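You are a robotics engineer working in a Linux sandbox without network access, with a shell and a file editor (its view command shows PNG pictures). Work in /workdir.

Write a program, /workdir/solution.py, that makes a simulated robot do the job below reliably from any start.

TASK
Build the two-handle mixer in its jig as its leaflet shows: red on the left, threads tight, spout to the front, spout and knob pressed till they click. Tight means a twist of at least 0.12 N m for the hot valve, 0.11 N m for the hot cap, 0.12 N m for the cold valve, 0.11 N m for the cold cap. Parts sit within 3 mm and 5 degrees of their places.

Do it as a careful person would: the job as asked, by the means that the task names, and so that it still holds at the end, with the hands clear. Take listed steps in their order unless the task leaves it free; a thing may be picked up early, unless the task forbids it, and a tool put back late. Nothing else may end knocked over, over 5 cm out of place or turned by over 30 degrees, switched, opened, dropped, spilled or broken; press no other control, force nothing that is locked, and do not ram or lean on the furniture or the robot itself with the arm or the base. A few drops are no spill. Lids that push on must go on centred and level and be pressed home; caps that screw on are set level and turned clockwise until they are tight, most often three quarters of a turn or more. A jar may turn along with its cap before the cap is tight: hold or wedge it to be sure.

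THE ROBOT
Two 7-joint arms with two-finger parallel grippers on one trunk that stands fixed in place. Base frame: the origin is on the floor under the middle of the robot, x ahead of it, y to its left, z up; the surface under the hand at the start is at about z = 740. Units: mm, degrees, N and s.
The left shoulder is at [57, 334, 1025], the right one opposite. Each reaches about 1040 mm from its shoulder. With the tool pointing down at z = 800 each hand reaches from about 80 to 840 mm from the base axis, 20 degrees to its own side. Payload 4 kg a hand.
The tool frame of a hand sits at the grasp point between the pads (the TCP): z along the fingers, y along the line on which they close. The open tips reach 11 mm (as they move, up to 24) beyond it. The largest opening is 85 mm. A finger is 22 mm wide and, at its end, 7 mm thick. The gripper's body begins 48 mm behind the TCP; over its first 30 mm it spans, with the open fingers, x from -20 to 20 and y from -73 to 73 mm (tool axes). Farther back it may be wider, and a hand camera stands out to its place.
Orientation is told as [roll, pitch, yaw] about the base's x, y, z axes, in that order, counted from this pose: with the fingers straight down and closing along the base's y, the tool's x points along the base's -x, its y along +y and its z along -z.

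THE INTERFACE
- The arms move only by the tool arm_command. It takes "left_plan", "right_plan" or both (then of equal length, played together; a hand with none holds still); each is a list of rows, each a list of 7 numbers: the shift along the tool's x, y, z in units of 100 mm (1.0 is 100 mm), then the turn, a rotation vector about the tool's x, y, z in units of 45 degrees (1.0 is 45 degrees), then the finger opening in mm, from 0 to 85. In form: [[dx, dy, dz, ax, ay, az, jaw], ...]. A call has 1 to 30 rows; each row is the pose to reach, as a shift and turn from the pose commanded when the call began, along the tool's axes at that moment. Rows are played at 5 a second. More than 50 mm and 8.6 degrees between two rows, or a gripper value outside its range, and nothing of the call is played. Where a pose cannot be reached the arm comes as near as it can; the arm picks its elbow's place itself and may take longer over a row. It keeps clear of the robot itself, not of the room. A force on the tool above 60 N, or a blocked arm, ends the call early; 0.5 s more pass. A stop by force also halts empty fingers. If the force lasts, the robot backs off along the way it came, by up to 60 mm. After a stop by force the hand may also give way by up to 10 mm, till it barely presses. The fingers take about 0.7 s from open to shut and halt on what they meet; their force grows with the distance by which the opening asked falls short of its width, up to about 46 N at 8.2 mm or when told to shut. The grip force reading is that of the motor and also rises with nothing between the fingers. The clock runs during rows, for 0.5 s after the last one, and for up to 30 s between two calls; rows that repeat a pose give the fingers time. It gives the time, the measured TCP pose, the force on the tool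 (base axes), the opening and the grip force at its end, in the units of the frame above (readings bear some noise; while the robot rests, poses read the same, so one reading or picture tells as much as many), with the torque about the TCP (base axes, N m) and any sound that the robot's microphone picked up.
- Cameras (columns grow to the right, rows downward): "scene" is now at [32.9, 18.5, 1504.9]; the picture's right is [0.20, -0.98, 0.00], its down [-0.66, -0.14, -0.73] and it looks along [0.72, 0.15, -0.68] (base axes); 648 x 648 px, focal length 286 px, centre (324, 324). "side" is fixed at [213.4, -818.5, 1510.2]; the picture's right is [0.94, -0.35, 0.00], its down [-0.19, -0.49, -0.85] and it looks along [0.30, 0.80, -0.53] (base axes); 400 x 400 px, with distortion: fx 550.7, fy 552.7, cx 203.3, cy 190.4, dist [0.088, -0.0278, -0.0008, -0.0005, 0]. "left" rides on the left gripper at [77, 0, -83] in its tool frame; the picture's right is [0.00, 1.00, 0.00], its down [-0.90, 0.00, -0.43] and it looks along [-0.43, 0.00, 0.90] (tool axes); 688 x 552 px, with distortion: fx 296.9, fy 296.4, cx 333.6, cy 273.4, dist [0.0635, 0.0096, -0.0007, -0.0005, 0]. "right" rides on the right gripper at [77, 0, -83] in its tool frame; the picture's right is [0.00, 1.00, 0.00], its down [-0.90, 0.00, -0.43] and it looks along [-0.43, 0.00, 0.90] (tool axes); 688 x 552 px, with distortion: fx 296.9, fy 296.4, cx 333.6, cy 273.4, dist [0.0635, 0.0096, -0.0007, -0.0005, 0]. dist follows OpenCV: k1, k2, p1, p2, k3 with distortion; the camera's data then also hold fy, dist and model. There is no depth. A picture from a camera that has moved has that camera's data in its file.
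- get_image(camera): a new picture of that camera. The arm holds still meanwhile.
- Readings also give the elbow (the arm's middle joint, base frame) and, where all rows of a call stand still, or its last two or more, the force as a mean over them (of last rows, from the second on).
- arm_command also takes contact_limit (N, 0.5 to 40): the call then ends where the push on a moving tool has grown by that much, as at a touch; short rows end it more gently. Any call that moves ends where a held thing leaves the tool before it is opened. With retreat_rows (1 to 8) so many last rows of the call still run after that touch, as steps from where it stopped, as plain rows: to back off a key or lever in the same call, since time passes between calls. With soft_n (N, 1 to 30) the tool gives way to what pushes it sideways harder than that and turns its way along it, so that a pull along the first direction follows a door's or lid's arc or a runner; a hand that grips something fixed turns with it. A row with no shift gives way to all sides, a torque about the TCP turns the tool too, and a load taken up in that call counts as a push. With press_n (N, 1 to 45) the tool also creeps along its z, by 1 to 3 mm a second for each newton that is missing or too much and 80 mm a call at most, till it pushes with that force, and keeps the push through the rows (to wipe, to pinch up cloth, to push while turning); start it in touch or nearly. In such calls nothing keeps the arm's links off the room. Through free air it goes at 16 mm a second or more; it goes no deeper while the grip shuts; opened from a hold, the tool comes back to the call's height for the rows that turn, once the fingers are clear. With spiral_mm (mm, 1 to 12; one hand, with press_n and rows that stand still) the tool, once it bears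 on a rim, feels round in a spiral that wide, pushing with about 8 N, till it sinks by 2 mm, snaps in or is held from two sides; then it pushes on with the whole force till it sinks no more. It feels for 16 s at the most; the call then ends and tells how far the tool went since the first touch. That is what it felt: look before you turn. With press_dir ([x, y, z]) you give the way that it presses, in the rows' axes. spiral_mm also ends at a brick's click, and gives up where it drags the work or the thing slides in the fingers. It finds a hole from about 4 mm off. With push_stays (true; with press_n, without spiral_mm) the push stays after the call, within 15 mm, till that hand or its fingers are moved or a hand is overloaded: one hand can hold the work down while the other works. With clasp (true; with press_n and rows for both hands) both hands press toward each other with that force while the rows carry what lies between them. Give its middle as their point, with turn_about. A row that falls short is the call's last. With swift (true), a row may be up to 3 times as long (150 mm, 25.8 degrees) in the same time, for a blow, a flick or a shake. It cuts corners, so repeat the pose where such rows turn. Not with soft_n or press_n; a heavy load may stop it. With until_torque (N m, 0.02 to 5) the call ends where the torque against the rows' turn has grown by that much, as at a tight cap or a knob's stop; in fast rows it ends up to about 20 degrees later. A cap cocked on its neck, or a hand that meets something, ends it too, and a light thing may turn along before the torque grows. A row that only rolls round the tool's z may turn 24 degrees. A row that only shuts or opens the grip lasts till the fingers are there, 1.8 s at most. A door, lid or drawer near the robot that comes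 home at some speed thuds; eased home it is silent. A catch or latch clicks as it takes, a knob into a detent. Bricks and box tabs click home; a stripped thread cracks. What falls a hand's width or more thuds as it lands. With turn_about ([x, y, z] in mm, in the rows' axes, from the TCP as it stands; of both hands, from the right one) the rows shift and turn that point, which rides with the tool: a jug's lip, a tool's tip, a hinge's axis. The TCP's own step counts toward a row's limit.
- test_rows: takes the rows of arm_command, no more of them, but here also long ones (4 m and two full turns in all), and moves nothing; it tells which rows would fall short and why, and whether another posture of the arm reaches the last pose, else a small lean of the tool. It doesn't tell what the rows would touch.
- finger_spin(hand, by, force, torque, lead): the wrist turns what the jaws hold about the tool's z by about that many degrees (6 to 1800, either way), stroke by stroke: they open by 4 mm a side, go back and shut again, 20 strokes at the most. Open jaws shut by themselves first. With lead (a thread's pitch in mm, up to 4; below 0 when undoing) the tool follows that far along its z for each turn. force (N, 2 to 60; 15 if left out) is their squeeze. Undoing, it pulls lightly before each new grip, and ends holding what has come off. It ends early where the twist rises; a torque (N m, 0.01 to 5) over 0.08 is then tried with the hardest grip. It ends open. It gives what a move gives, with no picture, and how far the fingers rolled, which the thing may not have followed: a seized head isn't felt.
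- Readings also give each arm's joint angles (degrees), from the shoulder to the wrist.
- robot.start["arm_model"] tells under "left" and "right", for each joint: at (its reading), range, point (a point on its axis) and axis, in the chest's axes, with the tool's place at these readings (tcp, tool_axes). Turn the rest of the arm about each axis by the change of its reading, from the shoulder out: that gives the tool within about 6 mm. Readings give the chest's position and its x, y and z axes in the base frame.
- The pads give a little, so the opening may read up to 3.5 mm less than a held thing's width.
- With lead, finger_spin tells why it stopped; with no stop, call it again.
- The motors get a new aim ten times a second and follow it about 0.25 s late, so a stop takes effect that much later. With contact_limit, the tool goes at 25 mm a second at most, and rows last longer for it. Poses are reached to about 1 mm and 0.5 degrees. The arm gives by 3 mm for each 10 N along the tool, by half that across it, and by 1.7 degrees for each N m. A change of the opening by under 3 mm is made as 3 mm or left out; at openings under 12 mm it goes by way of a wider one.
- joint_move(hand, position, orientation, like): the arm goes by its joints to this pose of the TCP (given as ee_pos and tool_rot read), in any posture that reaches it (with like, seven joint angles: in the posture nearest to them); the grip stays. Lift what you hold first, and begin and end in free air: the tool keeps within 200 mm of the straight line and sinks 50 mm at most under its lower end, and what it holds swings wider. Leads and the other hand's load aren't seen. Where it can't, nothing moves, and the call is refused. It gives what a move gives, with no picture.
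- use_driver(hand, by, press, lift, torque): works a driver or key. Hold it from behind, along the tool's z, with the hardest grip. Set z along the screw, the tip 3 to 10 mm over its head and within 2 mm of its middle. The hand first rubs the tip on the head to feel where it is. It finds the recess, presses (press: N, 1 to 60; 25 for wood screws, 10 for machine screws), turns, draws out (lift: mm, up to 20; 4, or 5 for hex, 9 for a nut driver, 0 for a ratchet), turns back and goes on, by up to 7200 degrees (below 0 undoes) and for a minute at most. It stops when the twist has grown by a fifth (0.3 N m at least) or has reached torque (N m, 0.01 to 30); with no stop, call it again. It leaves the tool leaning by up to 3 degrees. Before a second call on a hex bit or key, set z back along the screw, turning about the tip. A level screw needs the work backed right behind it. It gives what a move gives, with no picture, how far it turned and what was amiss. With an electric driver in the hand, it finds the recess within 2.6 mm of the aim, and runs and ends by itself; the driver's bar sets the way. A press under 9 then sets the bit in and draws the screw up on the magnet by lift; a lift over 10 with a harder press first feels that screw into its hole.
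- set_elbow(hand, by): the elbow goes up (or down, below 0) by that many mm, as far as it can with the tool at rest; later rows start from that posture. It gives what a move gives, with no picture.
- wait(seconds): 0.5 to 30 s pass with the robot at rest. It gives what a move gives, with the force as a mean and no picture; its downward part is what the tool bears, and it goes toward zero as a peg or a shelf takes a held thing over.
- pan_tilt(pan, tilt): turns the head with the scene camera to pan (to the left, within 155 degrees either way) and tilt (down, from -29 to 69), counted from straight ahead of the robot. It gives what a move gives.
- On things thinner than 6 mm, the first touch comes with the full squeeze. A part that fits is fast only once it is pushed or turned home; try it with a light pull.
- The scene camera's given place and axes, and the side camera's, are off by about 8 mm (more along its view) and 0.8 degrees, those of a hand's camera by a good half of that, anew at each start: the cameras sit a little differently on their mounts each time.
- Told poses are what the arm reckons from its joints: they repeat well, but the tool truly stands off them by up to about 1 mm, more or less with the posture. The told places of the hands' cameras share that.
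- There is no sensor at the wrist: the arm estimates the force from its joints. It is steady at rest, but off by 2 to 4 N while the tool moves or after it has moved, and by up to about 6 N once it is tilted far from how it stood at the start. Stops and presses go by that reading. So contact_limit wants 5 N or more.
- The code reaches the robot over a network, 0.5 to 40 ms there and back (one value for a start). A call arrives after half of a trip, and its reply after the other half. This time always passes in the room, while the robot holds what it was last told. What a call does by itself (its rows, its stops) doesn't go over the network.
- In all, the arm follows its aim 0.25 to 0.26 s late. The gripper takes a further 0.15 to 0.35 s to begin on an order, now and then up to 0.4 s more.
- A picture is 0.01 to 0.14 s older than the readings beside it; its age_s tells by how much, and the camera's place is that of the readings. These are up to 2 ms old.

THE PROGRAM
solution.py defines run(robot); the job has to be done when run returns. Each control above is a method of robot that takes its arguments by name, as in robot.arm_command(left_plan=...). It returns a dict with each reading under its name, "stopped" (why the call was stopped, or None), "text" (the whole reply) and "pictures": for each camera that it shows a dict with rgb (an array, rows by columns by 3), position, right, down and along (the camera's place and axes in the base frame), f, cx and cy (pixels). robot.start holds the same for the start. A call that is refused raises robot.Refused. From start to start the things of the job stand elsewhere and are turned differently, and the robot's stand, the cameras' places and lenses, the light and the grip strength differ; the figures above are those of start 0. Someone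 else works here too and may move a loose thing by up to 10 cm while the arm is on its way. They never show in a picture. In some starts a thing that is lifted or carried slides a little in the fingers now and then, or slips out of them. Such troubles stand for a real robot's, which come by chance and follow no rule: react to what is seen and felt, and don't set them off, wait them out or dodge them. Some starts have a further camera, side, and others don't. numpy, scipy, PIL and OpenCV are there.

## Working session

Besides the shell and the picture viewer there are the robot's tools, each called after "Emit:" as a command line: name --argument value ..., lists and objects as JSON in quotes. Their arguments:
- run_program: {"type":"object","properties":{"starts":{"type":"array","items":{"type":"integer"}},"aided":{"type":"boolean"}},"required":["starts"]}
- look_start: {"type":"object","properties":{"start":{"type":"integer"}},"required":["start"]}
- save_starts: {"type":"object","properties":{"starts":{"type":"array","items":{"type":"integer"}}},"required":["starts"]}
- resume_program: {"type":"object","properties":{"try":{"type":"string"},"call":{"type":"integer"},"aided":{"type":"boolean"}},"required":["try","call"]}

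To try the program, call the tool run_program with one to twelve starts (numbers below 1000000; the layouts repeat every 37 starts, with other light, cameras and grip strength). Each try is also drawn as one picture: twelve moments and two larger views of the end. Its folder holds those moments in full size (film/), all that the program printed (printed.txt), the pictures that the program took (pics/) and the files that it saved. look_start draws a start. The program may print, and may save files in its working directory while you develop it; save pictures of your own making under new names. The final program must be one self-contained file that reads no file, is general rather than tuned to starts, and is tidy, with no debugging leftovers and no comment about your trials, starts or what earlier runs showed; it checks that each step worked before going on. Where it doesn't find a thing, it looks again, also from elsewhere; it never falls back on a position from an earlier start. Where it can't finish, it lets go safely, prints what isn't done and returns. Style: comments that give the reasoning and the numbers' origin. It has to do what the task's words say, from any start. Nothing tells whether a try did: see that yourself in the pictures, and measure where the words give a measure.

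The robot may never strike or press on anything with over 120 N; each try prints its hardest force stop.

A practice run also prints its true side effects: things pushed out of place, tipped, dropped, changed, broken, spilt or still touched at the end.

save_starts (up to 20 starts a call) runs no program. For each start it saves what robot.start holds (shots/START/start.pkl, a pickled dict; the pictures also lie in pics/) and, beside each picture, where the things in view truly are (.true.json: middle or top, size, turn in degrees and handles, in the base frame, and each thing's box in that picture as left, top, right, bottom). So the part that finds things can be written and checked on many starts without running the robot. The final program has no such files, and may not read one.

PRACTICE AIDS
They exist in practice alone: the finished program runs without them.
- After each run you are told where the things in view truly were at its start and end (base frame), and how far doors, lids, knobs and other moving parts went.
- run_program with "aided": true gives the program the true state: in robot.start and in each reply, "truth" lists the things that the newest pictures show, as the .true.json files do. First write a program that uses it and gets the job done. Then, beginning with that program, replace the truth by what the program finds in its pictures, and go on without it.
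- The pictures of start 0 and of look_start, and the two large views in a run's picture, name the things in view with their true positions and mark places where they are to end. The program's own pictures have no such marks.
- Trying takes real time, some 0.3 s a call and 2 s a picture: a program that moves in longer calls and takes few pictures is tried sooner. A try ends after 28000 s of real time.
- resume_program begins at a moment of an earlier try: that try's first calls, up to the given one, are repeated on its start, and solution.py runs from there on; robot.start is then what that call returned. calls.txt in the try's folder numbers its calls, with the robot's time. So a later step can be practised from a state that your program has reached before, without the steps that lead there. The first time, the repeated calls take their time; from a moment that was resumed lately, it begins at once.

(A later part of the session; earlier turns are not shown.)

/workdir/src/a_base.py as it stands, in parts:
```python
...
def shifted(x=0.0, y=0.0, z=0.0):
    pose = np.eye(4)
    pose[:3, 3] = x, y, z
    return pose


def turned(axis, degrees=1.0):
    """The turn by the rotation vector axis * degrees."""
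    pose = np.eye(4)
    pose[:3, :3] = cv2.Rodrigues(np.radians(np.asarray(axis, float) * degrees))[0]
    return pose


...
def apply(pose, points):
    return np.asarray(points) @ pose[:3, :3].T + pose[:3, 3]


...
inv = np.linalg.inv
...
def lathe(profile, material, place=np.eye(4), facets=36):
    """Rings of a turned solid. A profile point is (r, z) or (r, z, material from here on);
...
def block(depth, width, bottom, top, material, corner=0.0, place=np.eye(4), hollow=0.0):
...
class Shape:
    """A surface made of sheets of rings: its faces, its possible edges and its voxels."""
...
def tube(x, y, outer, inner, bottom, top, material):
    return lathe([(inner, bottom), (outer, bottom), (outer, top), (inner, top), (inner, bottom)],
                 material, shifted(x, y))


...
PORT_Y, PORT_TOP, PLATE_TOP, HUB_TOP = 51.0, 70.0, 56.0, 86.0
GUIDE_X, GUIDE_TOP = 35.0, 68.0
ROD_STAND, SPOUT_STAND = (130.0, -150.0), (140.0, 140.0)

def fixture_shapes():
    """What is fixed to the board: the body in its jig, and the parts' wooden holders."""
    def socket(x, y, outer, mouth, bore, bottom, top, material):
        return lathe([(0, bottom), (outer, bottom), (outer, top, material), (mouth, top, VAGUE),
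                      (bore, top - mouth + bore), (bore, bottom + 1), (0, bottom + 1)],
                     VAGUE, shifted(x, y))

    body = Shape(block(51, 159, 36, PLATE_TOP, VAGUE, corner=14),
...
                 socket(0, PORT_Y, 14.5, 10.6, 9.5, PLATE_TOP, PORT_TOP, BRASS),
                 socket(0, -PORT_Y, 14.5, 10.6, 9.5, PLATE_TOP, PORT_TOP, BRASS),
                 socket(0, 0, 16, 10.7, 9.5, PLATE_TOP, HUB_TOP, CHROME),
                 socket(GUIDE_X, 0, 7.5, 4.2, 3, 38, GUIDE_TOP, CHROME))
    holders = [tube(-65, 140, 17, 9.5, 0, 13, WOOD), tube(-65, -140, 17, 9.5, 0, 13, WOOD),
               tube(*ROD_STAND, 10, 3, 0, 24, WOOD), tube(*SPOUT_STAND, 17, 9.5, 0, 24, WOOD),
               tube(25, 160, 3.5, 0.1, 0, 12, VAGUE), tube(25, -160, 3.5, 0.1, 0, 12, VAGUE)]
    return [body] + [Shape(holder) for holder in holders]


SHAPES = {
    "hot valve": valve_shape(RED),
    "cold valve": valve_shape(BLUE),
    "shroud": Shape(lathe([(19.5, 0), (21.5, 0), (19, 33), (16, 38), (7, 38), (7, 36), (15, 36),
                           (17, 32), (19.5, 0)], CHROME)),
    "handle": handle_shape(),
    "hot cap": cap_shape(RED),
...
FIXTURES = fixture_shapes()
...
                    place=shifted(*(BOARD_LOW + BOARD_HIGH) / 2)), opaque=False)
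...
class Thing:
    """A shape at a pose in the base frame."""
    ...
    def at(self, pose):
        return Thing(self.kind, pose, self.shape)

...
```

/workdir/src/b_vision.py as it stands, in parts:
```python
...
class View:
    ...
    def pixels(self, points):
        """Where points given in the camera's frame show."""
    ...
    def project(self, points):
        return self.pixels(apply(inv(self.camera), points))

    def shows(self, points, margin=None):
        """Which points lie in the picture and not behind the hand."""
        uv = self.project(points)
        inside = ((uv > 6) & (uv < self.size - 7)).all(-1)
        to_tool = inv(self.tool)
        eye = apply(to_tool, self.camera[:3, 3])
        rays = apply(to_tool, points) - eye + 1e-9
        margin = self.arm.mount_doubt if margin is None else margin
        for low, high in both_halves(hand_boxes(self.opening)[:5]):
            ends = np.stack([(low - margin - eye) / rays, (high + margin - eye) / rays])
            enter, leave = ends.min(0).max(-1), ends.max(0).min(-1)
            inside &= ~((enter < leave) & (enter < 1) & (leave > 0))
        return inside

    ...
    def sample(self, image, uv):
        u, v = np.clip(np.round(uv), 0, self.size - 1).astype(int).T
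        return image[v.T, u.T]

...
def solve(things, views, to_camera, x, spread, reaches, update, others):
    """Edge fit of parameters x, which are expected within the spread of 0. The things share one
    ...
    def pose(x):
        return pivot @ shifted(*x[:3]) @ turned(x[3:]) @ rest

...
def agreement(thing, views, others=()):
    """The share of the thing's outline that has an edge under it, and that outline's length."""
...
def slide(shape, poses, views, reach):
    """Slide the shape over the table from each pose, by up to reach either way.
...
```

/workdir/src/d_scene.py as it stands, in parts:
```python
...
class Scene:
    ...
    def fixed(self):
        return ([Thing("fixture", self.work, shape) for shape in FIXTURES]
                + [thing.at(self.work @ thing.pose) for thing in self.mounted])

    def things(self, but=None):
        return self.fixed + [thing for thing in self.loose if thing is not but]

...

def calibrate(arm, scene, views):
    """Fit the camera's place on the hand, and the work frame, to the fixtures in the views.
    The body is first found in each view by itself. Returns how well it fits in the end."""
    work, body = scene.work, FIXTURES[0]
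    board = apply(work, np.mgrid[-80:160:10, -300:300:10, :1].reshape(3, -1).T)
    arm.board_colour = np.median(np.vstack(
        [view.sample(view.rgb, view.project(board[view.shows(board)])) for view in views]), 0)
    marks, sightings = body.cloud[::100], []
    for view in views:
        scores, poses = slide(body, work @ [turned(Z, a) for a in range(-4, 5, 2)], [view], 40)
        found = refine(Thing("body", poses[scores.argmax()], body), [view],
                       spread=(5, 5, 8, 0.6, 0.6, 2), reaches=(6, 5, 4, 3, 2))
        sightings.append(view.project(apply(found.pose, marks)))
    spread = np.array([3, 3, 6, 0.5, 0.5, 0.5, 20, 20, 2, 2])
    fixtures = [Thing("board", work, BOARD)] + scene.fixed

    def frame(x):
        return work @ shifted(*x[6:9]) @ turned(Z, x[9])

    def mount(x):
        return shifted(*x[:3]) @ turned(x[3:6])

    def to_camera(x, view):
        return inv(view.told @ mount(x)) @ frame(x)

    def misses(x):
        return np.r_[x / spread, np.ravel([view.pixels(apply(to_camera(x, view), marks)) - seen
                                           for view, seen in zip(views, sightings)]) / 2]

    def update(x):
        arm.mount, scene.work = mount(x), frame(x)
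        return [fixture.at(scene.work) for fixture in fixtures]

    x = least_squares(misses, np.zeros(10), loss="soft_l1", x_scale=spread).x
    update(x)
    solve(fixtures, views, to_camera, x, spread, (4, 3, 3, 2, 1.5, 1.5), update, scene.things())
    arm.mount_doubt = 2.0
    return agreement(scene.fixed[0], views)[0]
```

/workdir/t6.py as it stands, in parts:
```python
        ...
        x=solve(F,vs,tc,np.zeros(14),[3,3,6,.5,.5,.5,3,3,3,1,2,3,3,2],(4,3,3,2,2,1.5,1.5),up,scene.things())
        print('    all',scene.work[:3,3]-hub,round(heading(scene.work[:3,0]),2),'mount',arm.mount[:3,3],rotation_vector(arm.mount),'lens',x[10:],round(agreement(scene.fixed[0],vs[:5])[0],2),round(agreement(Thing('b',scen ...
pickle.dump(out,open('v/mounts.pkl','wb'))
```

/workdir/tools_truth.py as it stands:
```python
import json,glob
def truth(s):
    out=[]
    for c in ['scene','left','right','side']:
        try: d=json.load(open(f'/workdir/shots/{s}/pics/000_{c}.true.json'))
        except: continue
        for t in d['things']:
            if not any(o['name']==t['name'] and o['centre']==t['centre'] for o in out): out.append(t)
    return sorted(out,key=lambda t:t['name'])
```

View /workdir/v/a.png

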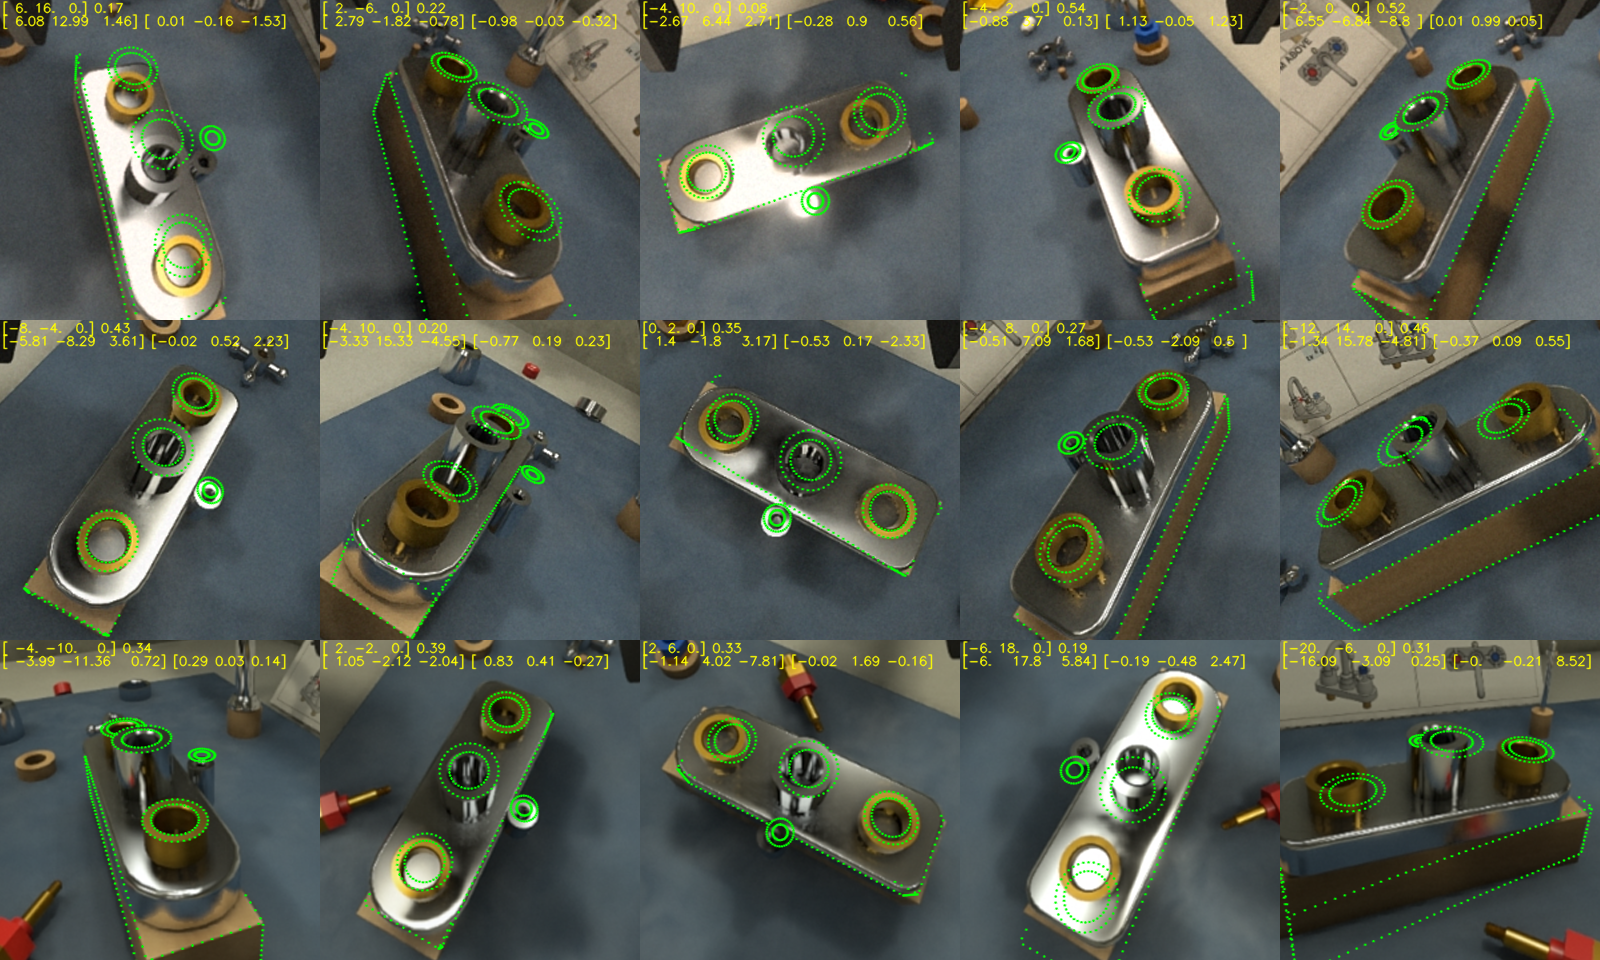

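```bash
cd /workdir; python - <<'E'
s=open('/workdir/src/a_base.py').read()
a=s.index("def fixture_shapes"); b=s.index("SHAPES = {")
s=s[:a]+'''def fixture_shapes():
    """What is fixed to the board: the body in its jig, and the parts' wooden holders."""
    def socket(x, y, outer, mouth, bore, top, material, sides):
        return lathe([(0, 38), (outer, 38), (outer, PLATE_TOP, sides), (outer, top, material),
                      (mouth, top, VAGUE), (bore, top - mouth + bore), (bore, 40), (0, 40)],
                     VAGUE, shifted(x, y), base=False)

    sheets = {
        "hot port": socket(0, PORT_Y, 14.5, 10.6, 9.5, PORT_TOP, BRASS, BRASS),
        "cold port": socket(0, -PORT_Y, 14.5, 10.6, 9.5, PORT_TOP, BRASS, BRASS),
        "hot holder": tube(-65, 140, 17, 9.5, 0, 13, WOOD),
        "cold holder": tube(-65, -140, 17, 9.5, 0, 13, WOOD),
        "rod stand": tube(*ROD_STAND, 10, 3, 0, 24, WOOD),
        "spout stand": tube(*SPOUT_STAND, 17, 9.5, 0, 24, WOOD),
        "hub": socket(0, 0, 16, 10.7, 9.5, HUB_TOP, CHROME, VAGUE),
        "guide": socket(GUIDE_X, 0, 7.5, 4.2, 3, GUIDE_TOP, CHROME, VAGUE),
        "jig": block(50, 170, 0, 36, WOOD),
        "plate": block(51, 159, 36, PLATE_TOP, VAGUE, corner=14),
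        "hot peg": tube(25, 160, 3.5, 0.1, 0, 12, VAGUE),
        "cold peg": tube(25, -160, 3.5, 0.1, 0, 12, VAGUE),
    }
    return {name: Shape(sheet) for name, sheet in sheets.items()}


'''+s[b:]
s=s.replace('''[(0, 38), (outer, 38), (outer, PLATE_TOP, sides), (outer, top, material),
                      (mouth, top, VAGUE), (bore, top - mouth + bore), (bore, 40), (0, 40)],
                     VAGUE, shifted(x, y), base=False)''','''[(0, 38), (outer, 38, sides), (outer, top, material), (mouth, top, VAGUE),
                      (bore, top - mouth + bore), (bore, 40), (0, 40)], VAGUE, shifted(x, y))''')
open('/workdir/src/a_base.py','w').write(s)
s=open('/workdir/src/d_scene.py').read()
s=s.replace('''[Thing("fixture", self.work, shape) for shape in FIXTURES]''','''[Thing(name, self.work, shape) for name, shape in FIXTURES.items()]''')
a=s.index("def calibrate")
s=s[:a]+'''def calibrate(arm, scene, views):
    """Fit the camera's place on the hand, and the work frame, to the fixtures in the views.
    Returns how well the ports fit in the end."""
    work = scene.work
    board = apply(work, np.mgrid[-80:160:10, -300:300:10, :1].reshape(3, -1).T)
    arm.board_colour = np.median(np.vstack(
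        [view.sample(view.rgb, view.project(board[view.shows(board)])) for view in views]), 0)
    spread = np.array([3, 3, 6, 0.5, 0.5, 0.5, 20, 20, 1, 2])

    def frame(x):
        return work @ shifted(*x[6:9]) @ turned(Z, x[9])

    def mount(x):
        return shifted(*x[:3]) @ turned(x[3:6])

    def to_camera(x, view):
        return inv(view.told @ mount(x)) @ frame(x)

    def update(x):
        arm.mount, scene.work = mount(x), frame(x)
        return scene.fixed + [Thing("board", scene.work, BOARD)]

    def misses(x):
        return np.r_[x / spread, np.ravel([view.pixels(apply(to_camera(x, view), point)) - seen
                                           for view, point, seen in sightings]) / 2]

    # The small round fixtures, each sought by itself, bring the fit near; all edges finish it.
    x = np.zeros(10)
    for reach in (40, 14):
        sightings = []
        for view, mark in itertools.product(views, update(x)[:6]):
            if view.shows(mark.centre, 20):
                (score,), (pose,) = slide(mark.shape, mark.pose[None], [view], reach)
                if score > 0.2:
                    sightings.append((view, mark.shape.centre, view.project(mark.at(pose).centre)))
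        x = least_squares(misses, x, loss="soft_l1", x_scale=spread).x
    solve(update(x), views, to_camera, x, spread, (4, 3, 3, 2, 1.5, 1.5), update, scene.things())
    arm.mount_doubt = 2.0
    return min(agreement(port, views, scene.fixed[2:])[0] for port in scene.fixed[:2])
'''
open('/workdir/src/d_scene.py','w').write(s)
s=open('/workdir/src/b_vision.py').read()
s=s.replace("inside = ((uv > 6) & (uv < self.size - 7)).all(-1)","border = 6 + (margin or 0)\n        inside = ((uv > border) & (uv < self.size - 1 - border)).all(-1)")
open('/workdir/src/b_vision.py','w').write(s)
E
sed -i "s/round(agreement(scene.fixed\[0\],vs\[:5\])\[0\],2)/round(agreement(scene.fixed[0],vs[:5],scene.fixed[2:])[0],2)/" t6.py; python t6.py
```

```text
1 l work [-0.71  1.63  0.08] 0.05 mount [-3.81 -1.7  -7.42] [-0.48  0.27 -0.6 ] 0.72 0.57 2.1
    all [-0.09  0.97 -1.26] 0.06 mount [-3.6  -2.59 -4.71] [-0.43  0.28 -0.62] lens [-0.36  0.48 -0.31 -0.74] 0.74 0.68
1 r work [-0.94 -0.39 -0.09] -0.05 mount [-4.52  1.    6.28] [-0.42 -0.11  0.63] 0.75 0.66 1.7
    all [-1.05 -0.15 -0.66] 0.03 mount [-4.18  1.35  6.01] [-0.35 -0.15  0.51] lens [-0.08  0.38 -0.19  0.33] 0.7 0.83
3 l work [ 0.65  0.66 -0.73] 0.41 mount [-4.8  -2.8  -3.76] [-0.64  0.6   0.39] 0.81 0.55 1.8
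    all [ 0.71  0.4  -1.1 ] 0.08 mount [-3.67 -2.31 -2.22] [-0.51  0.25  0.65] lens [-0.38 -0.16  0.19 -0.36] 0.78 0.69
3 r work [-0.7   0.61  0.08] -0.42 mount [-1.59  4.51 11.22] [ 0.03 -0.61 -0.16] 0.72 0.46 1.6
    all [-0.75  0.79 -0.76] 0.07 mount [-2.8   4.67 11.01] [ 0.12 -0.35 -0.56] lens [-0.06 -0.56 -0.46 -0.15] 0.68 0.72
5 l work [ 1.47  0.13 -2.28] 0.24 mount [-4.55 -1.06  4.91] [-0.67 -0.24 -0.21] 0.73 0.52 2.0
    all [ 0.7   0.35 -1.18] 0.09 mount [-4.78  1.    5.29] [-0.37 -0.44 -0.02] lens [-0.8  -0.9  -0.54 -0.27] 0.71 0.61
5 r work [-0.85  0.63 -0.23] 0.45 mount [-0.76  1.72  3.5 ] [ 0.25  0.37 -0.12] 0.71 0.53 1.5
    all [-0.82  1.16 -1.13] 0.04 mount [0.55 1.11 5.08] [0.31 0.02 0.15] lens [-0.37  0.11 -0.61 -0.12] 0.67 0.76
6 l work [ 0.16  0.84 -0.78] -0.11 mount [-3.29 -2.13 -4.06] [-0.33 -0.23  0.16] 0.64 0.54 2.0
    all [ 0.76  0.15 -1.97] 0.16 mount [-3.36 -2.64 -0.77] [-0.34  0.03 -0.02] lens [-0.85  1.45  0.49 -0.22] 0.66 0.61
6 r work [-0.32 -0.84  1.16] -0.73 mount [0.51 4.86 8.01] [-0.03 -0.31  0.56] 0.64 0.49 1.6
    all [-0.54 -0.7   1.03] -0.14 mount [-1.66  5.57  6.34] [0.09 0.08 0.12] lens [ 0.33 -0.99  0.05  0.64] 0.66 0.76
7 l work [ 0.46 -0.07 -1.41] 0.25 mount [-1.21 -3.07  5.25] [ 0.08  0.04 -0.51] 0.71 0.57 2.1
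    all [ 0.46 -0.15 -1.66] 0.0 mount [-0.46 -2.18  7.13] [ 0.49 -0.13 -0.43] lens [-0.87  0.1  -1.05 -0.05] 0.63 0.75
7 r work [ 1.05 -1.05  0.08] 0.13 mount [-1.58 -1.56 -0.89] [-0.1   0.19 -0.04] 0.66 0.68 1.6
    all [ 1.2  -0.63 -0.53] 0.05 mount [-1.67 -1.93  0.12] [-0.18  0.18 -0.06] lens [-0.12 -0.36  0.33 -0.28] 0.68 0.75
11 l work [-0.24 -0.48 -1.14] 0.05 mount [-2.09 -3.23 -4.28] [ 0.4   0.13 -0.25] 0.77 0.69 1.8
    all [-0.12 -0.67 -0.83] 0.03 mount [-1.75 -3.26 -1.9 ] [ 0.57  0.08 -0.26] lens [-0.53  0.09 -0.85 -0.39] 0.78 0.66
11 r work [-0.03  0.57 -0.19] 0.14 mount [-1.47  0.16 -3.82] [ 0.23  0.28 -0.18] 0.73 0.59 1.5
    all [-0.14  0.73 -0.82] 0.05 mount [-0.56  0.17 -4.09] [ 0.14  0.11 -0.14] lens [-0.07  0.41  0.32  0.14] 0.66 0.76
13 l work [-1.33 -0.03 -0.32] 0.06 mount [ 0.71 -1.69 -5.66] [-0.35 -0.14 -0.23] 0.61 0.5 1.8
    all [-0.37 -1.14 -2.88] 0.01 mount [ 0.76 -2.57 -2.73] [-0.13 -0.1  -0.13] lens [-0.51  0.34 -0.16  0.01] 0.59 0.67
13 r work [ 0.76  0.55 -2.4 ] 0.02 mount [-1.56 -4.34  1.16] [0.11 0.11 0.21] 0.61 0.62 1.6
    all [ 0.32  0.14 -1.07] 0.11 mount [-1.18 -3.23 -0.27] [0.06 0.14 0.09] lens [ 0.06  0.51  0.03 -0.21] 0.55 0.74
25 l work [-0.35  0.51 -1.56] 0.27 mount [ -0.42  -0.24 -14.77] [-0.17  0.23  0.01] 0.61 0.47 1.9
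    all [-0.46 -0.13 -1.38] 0.05 mount [  0.73   0.81 -12.78] [-0.12 -0.02  0.1 ] lens [-0.66  0.3   0.04 -0.53] 0.66 0.62
25 r work [-0.18 -0.58 -1.7 ] 0.15 mount [4.17 1.55 6.86] [ 0.38 -0.14 -0.17] 0.62 0.54 1.6
    all [-0.15 -0.22 -1.43] 0.09 mount [ 3.16  1.11 10.3 ] [0.5  0.09 0.06] lens [-1.48  0.27 -1.72 -0.4 ] 0.55 0.63
26 l work [-0.61  1.57  0.1 ] 0.36 mount [-1.83 -0.02  3.12] [-0.35  0.39 -0.25] 0.73 0.46 1.9
    all [-0.31  0.95 -0.94] 0.11 mount [-2.56  1.21  4.64] [-0.04  0.31  0.1 ] lens [-0.36 -0.84  0.42 -0.49] 0.61 0.63
26 r work [ 0.11  1.43 -2.28] 0.34 mount [-1.03 -3.96 -6.75] [-0.17  0.07 -0.27] 0.69 0.68 1.7
    all [ 0.15  1.73 -2.27] 0.11 mount [ 0.23 -3.3  -6.45] [-0.12 -0.15 -0.07] lens [-0.26  0.35  0.25 -0.12] 0.69 0.84
```

```bash
cd /workdir; ls; wc -l src/*.py *.py; cat src/a_base.py
```

```text
crop.py
dev.py
ex1.py
ex2.py
lib0.py
meas.py
pics
runs
shots
solution.py
src
start0
t1.py
t2.py
t2g.py
t3.py
t4.py
t5.py
t6.py
t7.py
t8.py
tools_truth.py
v
zdev.py
   315 src/a_base.py
   289 src/b_vision.py
   158 src/c_arm.py
   169 src/d_scene.py
    16 crop.py
    60 dev.py
    18 ex1.py
    32 ex2.py
    79 lib0.py
    37 meas.py
   920 solution.py
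    28 t1.py
     4 t2.py
     8 t2g.py
    20 t3.py
    12 t4.py
     7 t5.py
    21 t6.py
    12 t7.py
    31 t8.py
     9 tools_truth.py
    46 zdev.py
  2291 total
import itertools
from functools import cache, cached_property

import cv2
import numpy as np
from scipy import ndimage
from scipy.optimize import least_squares
from scipy.spatial import cKDTree

# ------------------------------------------------------------------------------------------
# Geometry. Millimetres and degrees; a pose is a 4 x 4 matrix.
# ------------------------------------------------------------------------------------------
X, Y, Z = np.eye(3)


def unit(v):
    return v / (np.linalg.norm(v, axis=-1, keepdims=True) + 1e-12)


def shifted(x=0.0, y=0.0, z=0.0):
    pose = np.eye(4)
    pose[:3, 3] = x, y, z
    return pose


def turned(axis, degrees=1.0):
    """The turn by the rotation vector axis * degrees."""
    pose = np.eye(4)
    pose[:3, :3] = cv2.Rodrigues(np.radians(np.asarray(axis, float) * degrees))[0]
    return pose


def turned_about(point, axis, degrees=1.0):
    return shifted(*point) @ turned(axis, degrees) @ shifted(*-np.asarray(point))


def rotation_vector(pose):
    return np.degrees(cv2.Rodrigues(np.ascontiguousarray(pose[:3, :3]))[0].ravel())


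def apply(pose, points):
    return np.asarray(points) @ pose[:3, :3].T + pose[:3, 3]


def angle(a, b):
    return np.degrees(np.arctan2(np.linalg.norm(np.cross(a, b)), np.dot(a, b)))


def swing(a, b):
    """The shortest turn that takes direction a to direction b."""
    return turned(unit(np.cross(a, b)), angle(a, b))


def heading(v):
    return np.degrees(np.arctan2(v[1], v[0]))


def wrap(degrees, period=360.0):
    return (degrees + period / 2) % period - period / 2


def tilt(pose):
    return angle(pose[:3, 2], Z)


inv = np.linalg.inv

# ------------------------------------------------------------------------------------------
# Shapes. The sizes were measured in close pictures taken with a calibrated hand camera.
# ------------------------------------------------------------------------------------------
CHROME, BRASS, RED, BLUE, WHITE, WOOD, PLAIN, VAGUE = range(8)  # VAGUE: no edge sharp enough to fit


def lathe(profile, material, place=np.eye(4), facets=36):
    """Rings of a turned solid. A profile point is (r, z) or (r, z, material from here on);
    r < 0 stands for a hexagon with that distance to its flats."""
    phi = np.arange(facets) * 360.0 / facets
    circle = np.stack([np.cos(np.radians(phi)), np.sin(np.radians(phi)), 0 * phi], 1)
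    hexagon = circle / np.cos(np.radians(wrap(phi, 60)))[:, None]
    rings, materials = [], []
    for r, z, *change in profile:
        material = change[0] if change else material
        rings.append(apply(place, (circle * r if r >= 0 else hexagon * -r) + z * Z))
        materials.append(material)
    return rings, materials


def block(depth, width, bottom, top, material, corner=0.0, place=np.eye(4), hollow=0.0):
    """Rings of a box, with its upright corners rounded; the middle of its top may be left out."""
    half = np.array([depth, width]) / 2
    corners = half * [[1, -1], [1, 1], [-1, 1], [-1, -1], [1, -1]]
    line = np.vstack([np.linspace(a, b, int(np.linalg.norm(b - a) / 4), endpoint=False)
                      for a, b in zip(corners, corners[1:])])
    if corner:
        core = np.clip(line, corner - half, half - corner)
        line = core + corner * unit(line - core)
    rings = [apply(place, np.c_[line * scale, np.full(len(line), z)])
             for scale, z in ((hollow, bottom), (1, bottom), (1, top), (hollow, top))]
    return rings, [material] * 4


class Shape:
    """A surface made of sheets of rings: its faces, its possible edges and its voxels."""

    VOXEL = 0.8

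    def __init__(self, *sheets, opaque=True):
        faces, edges, self.grids, self.opaque = [], [], [], opaque
        for rings, materials in sheets:
            grid, paint = [rings[0]], []
            for a, b, material in zip(rings, rings[1:], materials):
                steps = int(np.ceil(np.linalg.norm(b - a, axis=1).max() / 3))
                grid += list(np.linspace(a, b, steps + 1)[1:])
                paint += [material] * steps
            grid = np.array(grid)
            self.grids.append(grid)
            ahead = np.roll(grid, -1, 1)
            area = np.cross(ahead[:-1] - grid[1:], ahead[1:] - grid[:-1]) / 2
            normal = unit(area)
            paint = np.broadcast_to(np.array(paint)[:, None, None], normal.shape[:2] + (1,))
            middle = (grid[1:] + grid[:-1] + ahead[1:] + ahead[:-1]) / 4
            faces.append(np.dstack([middle, area, paint]).reshape(-1, 7))
            # Each edge with its ends, its two faces and their materials: round, then along.
            edges.append(np.dstack([grid[1:-1], ahead[1:-1], normal[:-1], normal[1:],
                                    paint[:-1], paint[1:]]).reshape(-1, 14))
            edges.append(np.dstack([grid[:-1], grid[1:], np.roll(normal, 1, 1), normal,
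                                    paint, paint]).reshape(-1, 14))
        faces, edges = np.vstack(faces), np.vstack(edges)
        self.points, self.paint = faces[:, :3], faces[:, 6].astype(int)
        self.normals, self.areas = unit(faces[:, 3:6]), np.linalg.norm(faces[:, 3:6], axis=1)
        edges = edges[(edges[:, 12:] != VAGUE).any(1)]
        self.edge_points = (edges[:, :3] + edges[:, 3:6]) / 2
        self.edge_steps = edges[:, 3:6] - edges[:, :3]
        self.edge_faces = edges[:, 6:12].reshape(-1, 2, 3)
        self.creased = ((self.edge_faces.prod(1).sum(1) < np.cos(np.radians(25)))
                        | (edges[:, 12] != edges[:, 13]))
        vertices = np.vstack([grid.reshape(-1, 3) for grid in self.grids])
        self.low, self.high = vertices.min(0), vertices.max(0)
        self.centre = (self.low + self.high) / 2
        self.radius = np.linalg.norm(vertices - self.centre, axis=1).max()
        # One vertex for each 2.5 mm cell is dense enough to test clearances.
        self.cloud = vertices[np.unique(np.round(vertices / 2.5), axis=0, return_index=True)[1]]

    @cached_property
    def voxels(self):
        solid = np.zeros(((self.high - self.low) / self.VOXEL).astype(int) + 4, bool)
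        for grid in self.grids:
            closed = np.concatenate([grid, grid[:, :1]], 1).astype(np.float32)
            dense = cv2.resize(closed, None, fx=8, fy=6).reshape(-1, 3)
            solid[tuple(((dense - self.low) / self.VOXEL + 1.5).astype(int).T)] = True
        return ndimage.binary_fill_holes(solid)

    def hides(self, points, eye):
        """Which of the points (in the shape's frame) this solid hides from the eye."""
        ray = unit(eye - points)
        with np.errstate(divide="ignore", invalid="ignore"):
            ends = np.stack([(self.low - points) / ray, (self.high - points) / ray])
        enter, leave = np.maximum(ends.min(0).max(1), 0.5), ends.max(0).min(1)
        hidden = (leave > enter) & self.opaque
        if hidden.any():
            steps = np.linspace(enter[hidden], leave[hidden], int(min(self.radius, 40)) + 10)
            cells = (points[hidden] + steps[..., None] * ray[hidden] - self.low) / self.VOXEL + 1.5
            hidden[hidden] = self.voxels[tuple(cells.astype(int).T)].any(1)
        return hidden

    def outline(self, eye):
        """Indices of the edges that show from the eye: creases and the silhouette."""
        facing = np.einsum("nij,nj->ni", self.edge_faces, eye - self.edge_points) > 0
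        drawn = np.flatnonzero((facing[:, 0] != facing[:, 1]) | (facing[:, 0] & self.creased))
        lifted = self.edge_points[drawn] + 1.2 * unit(self.edge_faces[drawn].sum(1))
        return drawn[~self.hides(lifted, eye)]


def valve_shape(colour):
    return Shape(lathe([(0, 0), (8.4, 0), (9, 0.6), (9, 12), (-11, 12), (-11, 22, colour),
                        (-11, 32), (6, 32), (6, 37), (4, 37, BRASS), (4, 56.5), (3, 57),
                        (3, 66.3), (2.3, 67), (0, 67)], BRASS))


def cap_shape(colour):
    return Shape(lathe([(0, 10), (3.3, 10), (3.3, 0), (12, 0), (12, 13), (10.3, 15), (0, 15)],
                       colour))


def handle_shape():
    hub = lathe([(4.3, 1.2), (5.5, 0), (11, 0), (11, 20), (5.5, 20), (4.3, 18.8), (4.3, 1.2)],
                CHROME)
    arm = [(0, 9), (3, 9), (3, 20.3), (5.2, 22.8), (5.2, 26), (2.4, 29), (0, 29)]
    return Shape(hub, *(lathe(arm, CHROME, shifted(z=13) @ turned(Z, spin) @ turned(Y, 90), 16)
                        for spin in (0, 90, 180, 270)))


def spout_shape():
    """Spigot, collar and riser on the z axis; a half circle towards x; the nozzle."""
    rings, materials = lathe([(0, 0), (8, 0), (9, 1), (9, 26, CHROME), (16, 26), (16, 31),
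                              (9, 39), (9, 113)], BRASS, facets=24)
    tube = rings[-1]
    rings += [apply(turned_about((45, 0, 113), Y, bend), tube) for bend in range(6, 181, 6)]
    nozzle, _ = lathe([(9, 121), (11, 121), (11, 135), (0, 135)], CHROME,
                      turned_about((45, 0, 113), Y, 180), 24)
    rings += nozzle
    return Shape((rings, materials + [CHROME] * (len(rings) - len(materials))))


def tube(x, y, outer, inner, bottom, top, material):
    return lathe([(inner, bottom), (outer, bottom), (outer, top), (inner, top), (inner, bottom)],
                 material, shifted(x, y))


TABLE_TOP = 740.0
# The work frame lies on the board's top, under the spout's hub; x points to the back.
BOARD_LOW, BOARD_HIGH = np.array([-120.0, -340.0]), np.array([200.0, 340.0])
BOARD_THICKNESS = 10.0
PORT_Y, PORT_TOP, PLATE_TOP, HUB_TOP = 51.0, 70.0, 56.0, 86.0
GUIDE_X, GUIDE_TOP = 35.0, 68.0
ROD_STAND, SPOUT_STAND = (130.0, -150.0), (140.0, 140.0)


def fixture_shapes():
    """What is fixed to the board: the body in its jig, and the parts' wooden holders."""
    def socket(x, y, outer, mouth, bore, top, material, sides):
        return lathe([(0, 38), (outer, 38, sides), (outer, top, material), (mouth, top, VAGUE),
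                      (bore, top - mouth + bore), (bore, 40), (0, 40)], VAGUE, shifted(x, y))

    sheets = {
        "hot port": socket(0, PORT_Y, 14.5, 10.6, 9.5, PORT_TOP, BRASS, BRASS),
        "cold port": socket(0, -PORT_Y, 14.5, 10.6, 9.5, PORT_TOP, BRASS, BRASS),
        "hot holder": tube(-65, 140, 17, 9.5, 0, 13, WOOD),
        "cold holder": tube(-65, -140, 17, 9.5, 0, 13, WOOD),
        "rod stand": tube(*ROD_STAND, 10, 3, 0, 24, WOOD),
        "spout stand": tube(*SPOUT_STAND, 17, 9.5, 0, 24, WOOD),
        "hub": socket(0, 0, 16, 10.7, 9.5, HUB_TOP, CHROME, VAGUE),
        "guide": socket(GUIDE_X, 0, 7.5, 4.2, 3, GUIDE_TOP, CHROME, VAGUE),
        "jig": block(50, 170, 0, 36, WOOD),
        "plate": block(51, 159, 36, PLATE_TOP, VAGUE, corner=14),
        "hot peg": tube(25, 160, 3.5, 0.1, 0, 12, VAGUE),
        "cold peg": tube(25, -160, 3.5, 0.1, 0, 12, VAGUE),
    }
    return {name: Shape(sheet) for name, sheet in sheets.items()}


SHAPES = {
    "hot valve": valve_shape(RED),
    "cold valve": valve_shape(BLUE),
    "shroud": Shape(lathe([(19.5, 0), (21.5, 0), (19, 33), (16, 38), (7, 38), (7, 36), (15, 36),
                           (17, 32), (19.5, 0)], CHROME)),
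    "handle": handle_shape(),
    "hot cap": cap_shape(RED),
    "cold cap": cap_shape(BLUE),
    "rod": Shape(lathe([(0, 0), (2.5, 0), (2.5, 82), (5, 82), (5, 85), (2.5, 85), (2.5, 94),
                        (1.5, 95), (0, 95)], CHROME, facets=20)),
    "knob": Shape(lathe([(0, 10), (2.8, 10), (2.8, 0), (7.5, 0), (7.5, 15.5), (4, 20), (0, 20)],
                        WHITE, facets=24)),
    "ring": Shape(lathe([(16.8, 1), (17.8, 0), (21, 0), (21, 16), (17.8, 16), (16.8, 15),
                         (16.8, 1)], CHROME, facets=48)),
    "spout": spout_shape(),
}
FIXTURES = fixture_shapes()
BOARD = Shape(block(*BOARD_HIGH - BOARD_LOW, -BOARD_THICKNESS, 0, PLAIN, hollow=0.99,
                    place=shifted(*(BOARD_LOW + BOARD_HIGH) / 2)), opaque=False)
# The leaflet leans on the wall behind the board; it is taken wider than it is.
LEAFLET = np.array([(225 + 0.55 * z, y, z) for y in range(-300, 301, 10) for z in range(0, 270, 10)])


class Thing:
    """A shape at a pose in the base frame."""

    def __init__(self, kind, pose, shape=None):
        self.kind, self.pose, self.shape = kind, pose, shape or SHAPES[kind]

    def at(self, pose):
        return Thing(self.kind, pose, self.shape)

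    @property
    def centre(self):
        return apply(self.pose, self.shape.centre)

    @property
    def cloud(self):
        return apply(self.pose, self.shape.cloud)


# ------------------------------------------------------------------------------------------
# The hand, in its tool frame, as measured in pictures taken by the other hand.
# ------------------------------------------------------------------------------------------
CAMERA_IN_TOOL = np.array([77.0, 0.0, -83.0])
PAD_HALF_WIDTH, PAD_LENGTH = 11.0, 37.0


def tip_reach(opening):
    """How far the tips stand beyond the TCP: the fingers swing on 57 mm links, which gives
    the stated 11 mm when open and 24 mm when nearly shut."""
    return np.sqrt(57.15 ** 2 - (opening / 2 - 5.4) ** 2) - 32.5


def hand_boxes(opening):
    """The hand as boxes [low, high] for y >= 0; the other half is their mirror image."""
    y, tip = opening / 2, tip_reach(opening)
    return np.array([
        [(-11, y, tip - 38), (11, y + 7, tip)],                     # pad
        [(-9, y + 7, tip - 38), (9, y + 14.5, tip - 6)],            # finger behind the pad
        [(-14, y + 1, tip - 54), (14, y + 31, tip - 38)],           # knuckle
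        [(-18, y * 0.7, -48), (18, min(y + 43, 76), tip - 54)],     # links
        [(-20, 0, -100), (20, min(y + 56, 76), -48)],               # palm
        [(-42, 0, -350), (42, 42, -98)],                            # wrist
        [(-56, 0, -120), (-30, 20, -83)],                           # plug
        [(30, 0, -128), (98, 14, -83)],                             # camera and its bracket
        [(30, 0, -168), (80, 47, -136)],                            # the arm's sensor head
    ], float)


def both_halves(boxes):
    mirrored = boxes.copy()
    mirrored[:, :, 1] = -boxes[:, ::-1, 1]
    return np.concatenate([boxes, mirrored])
```

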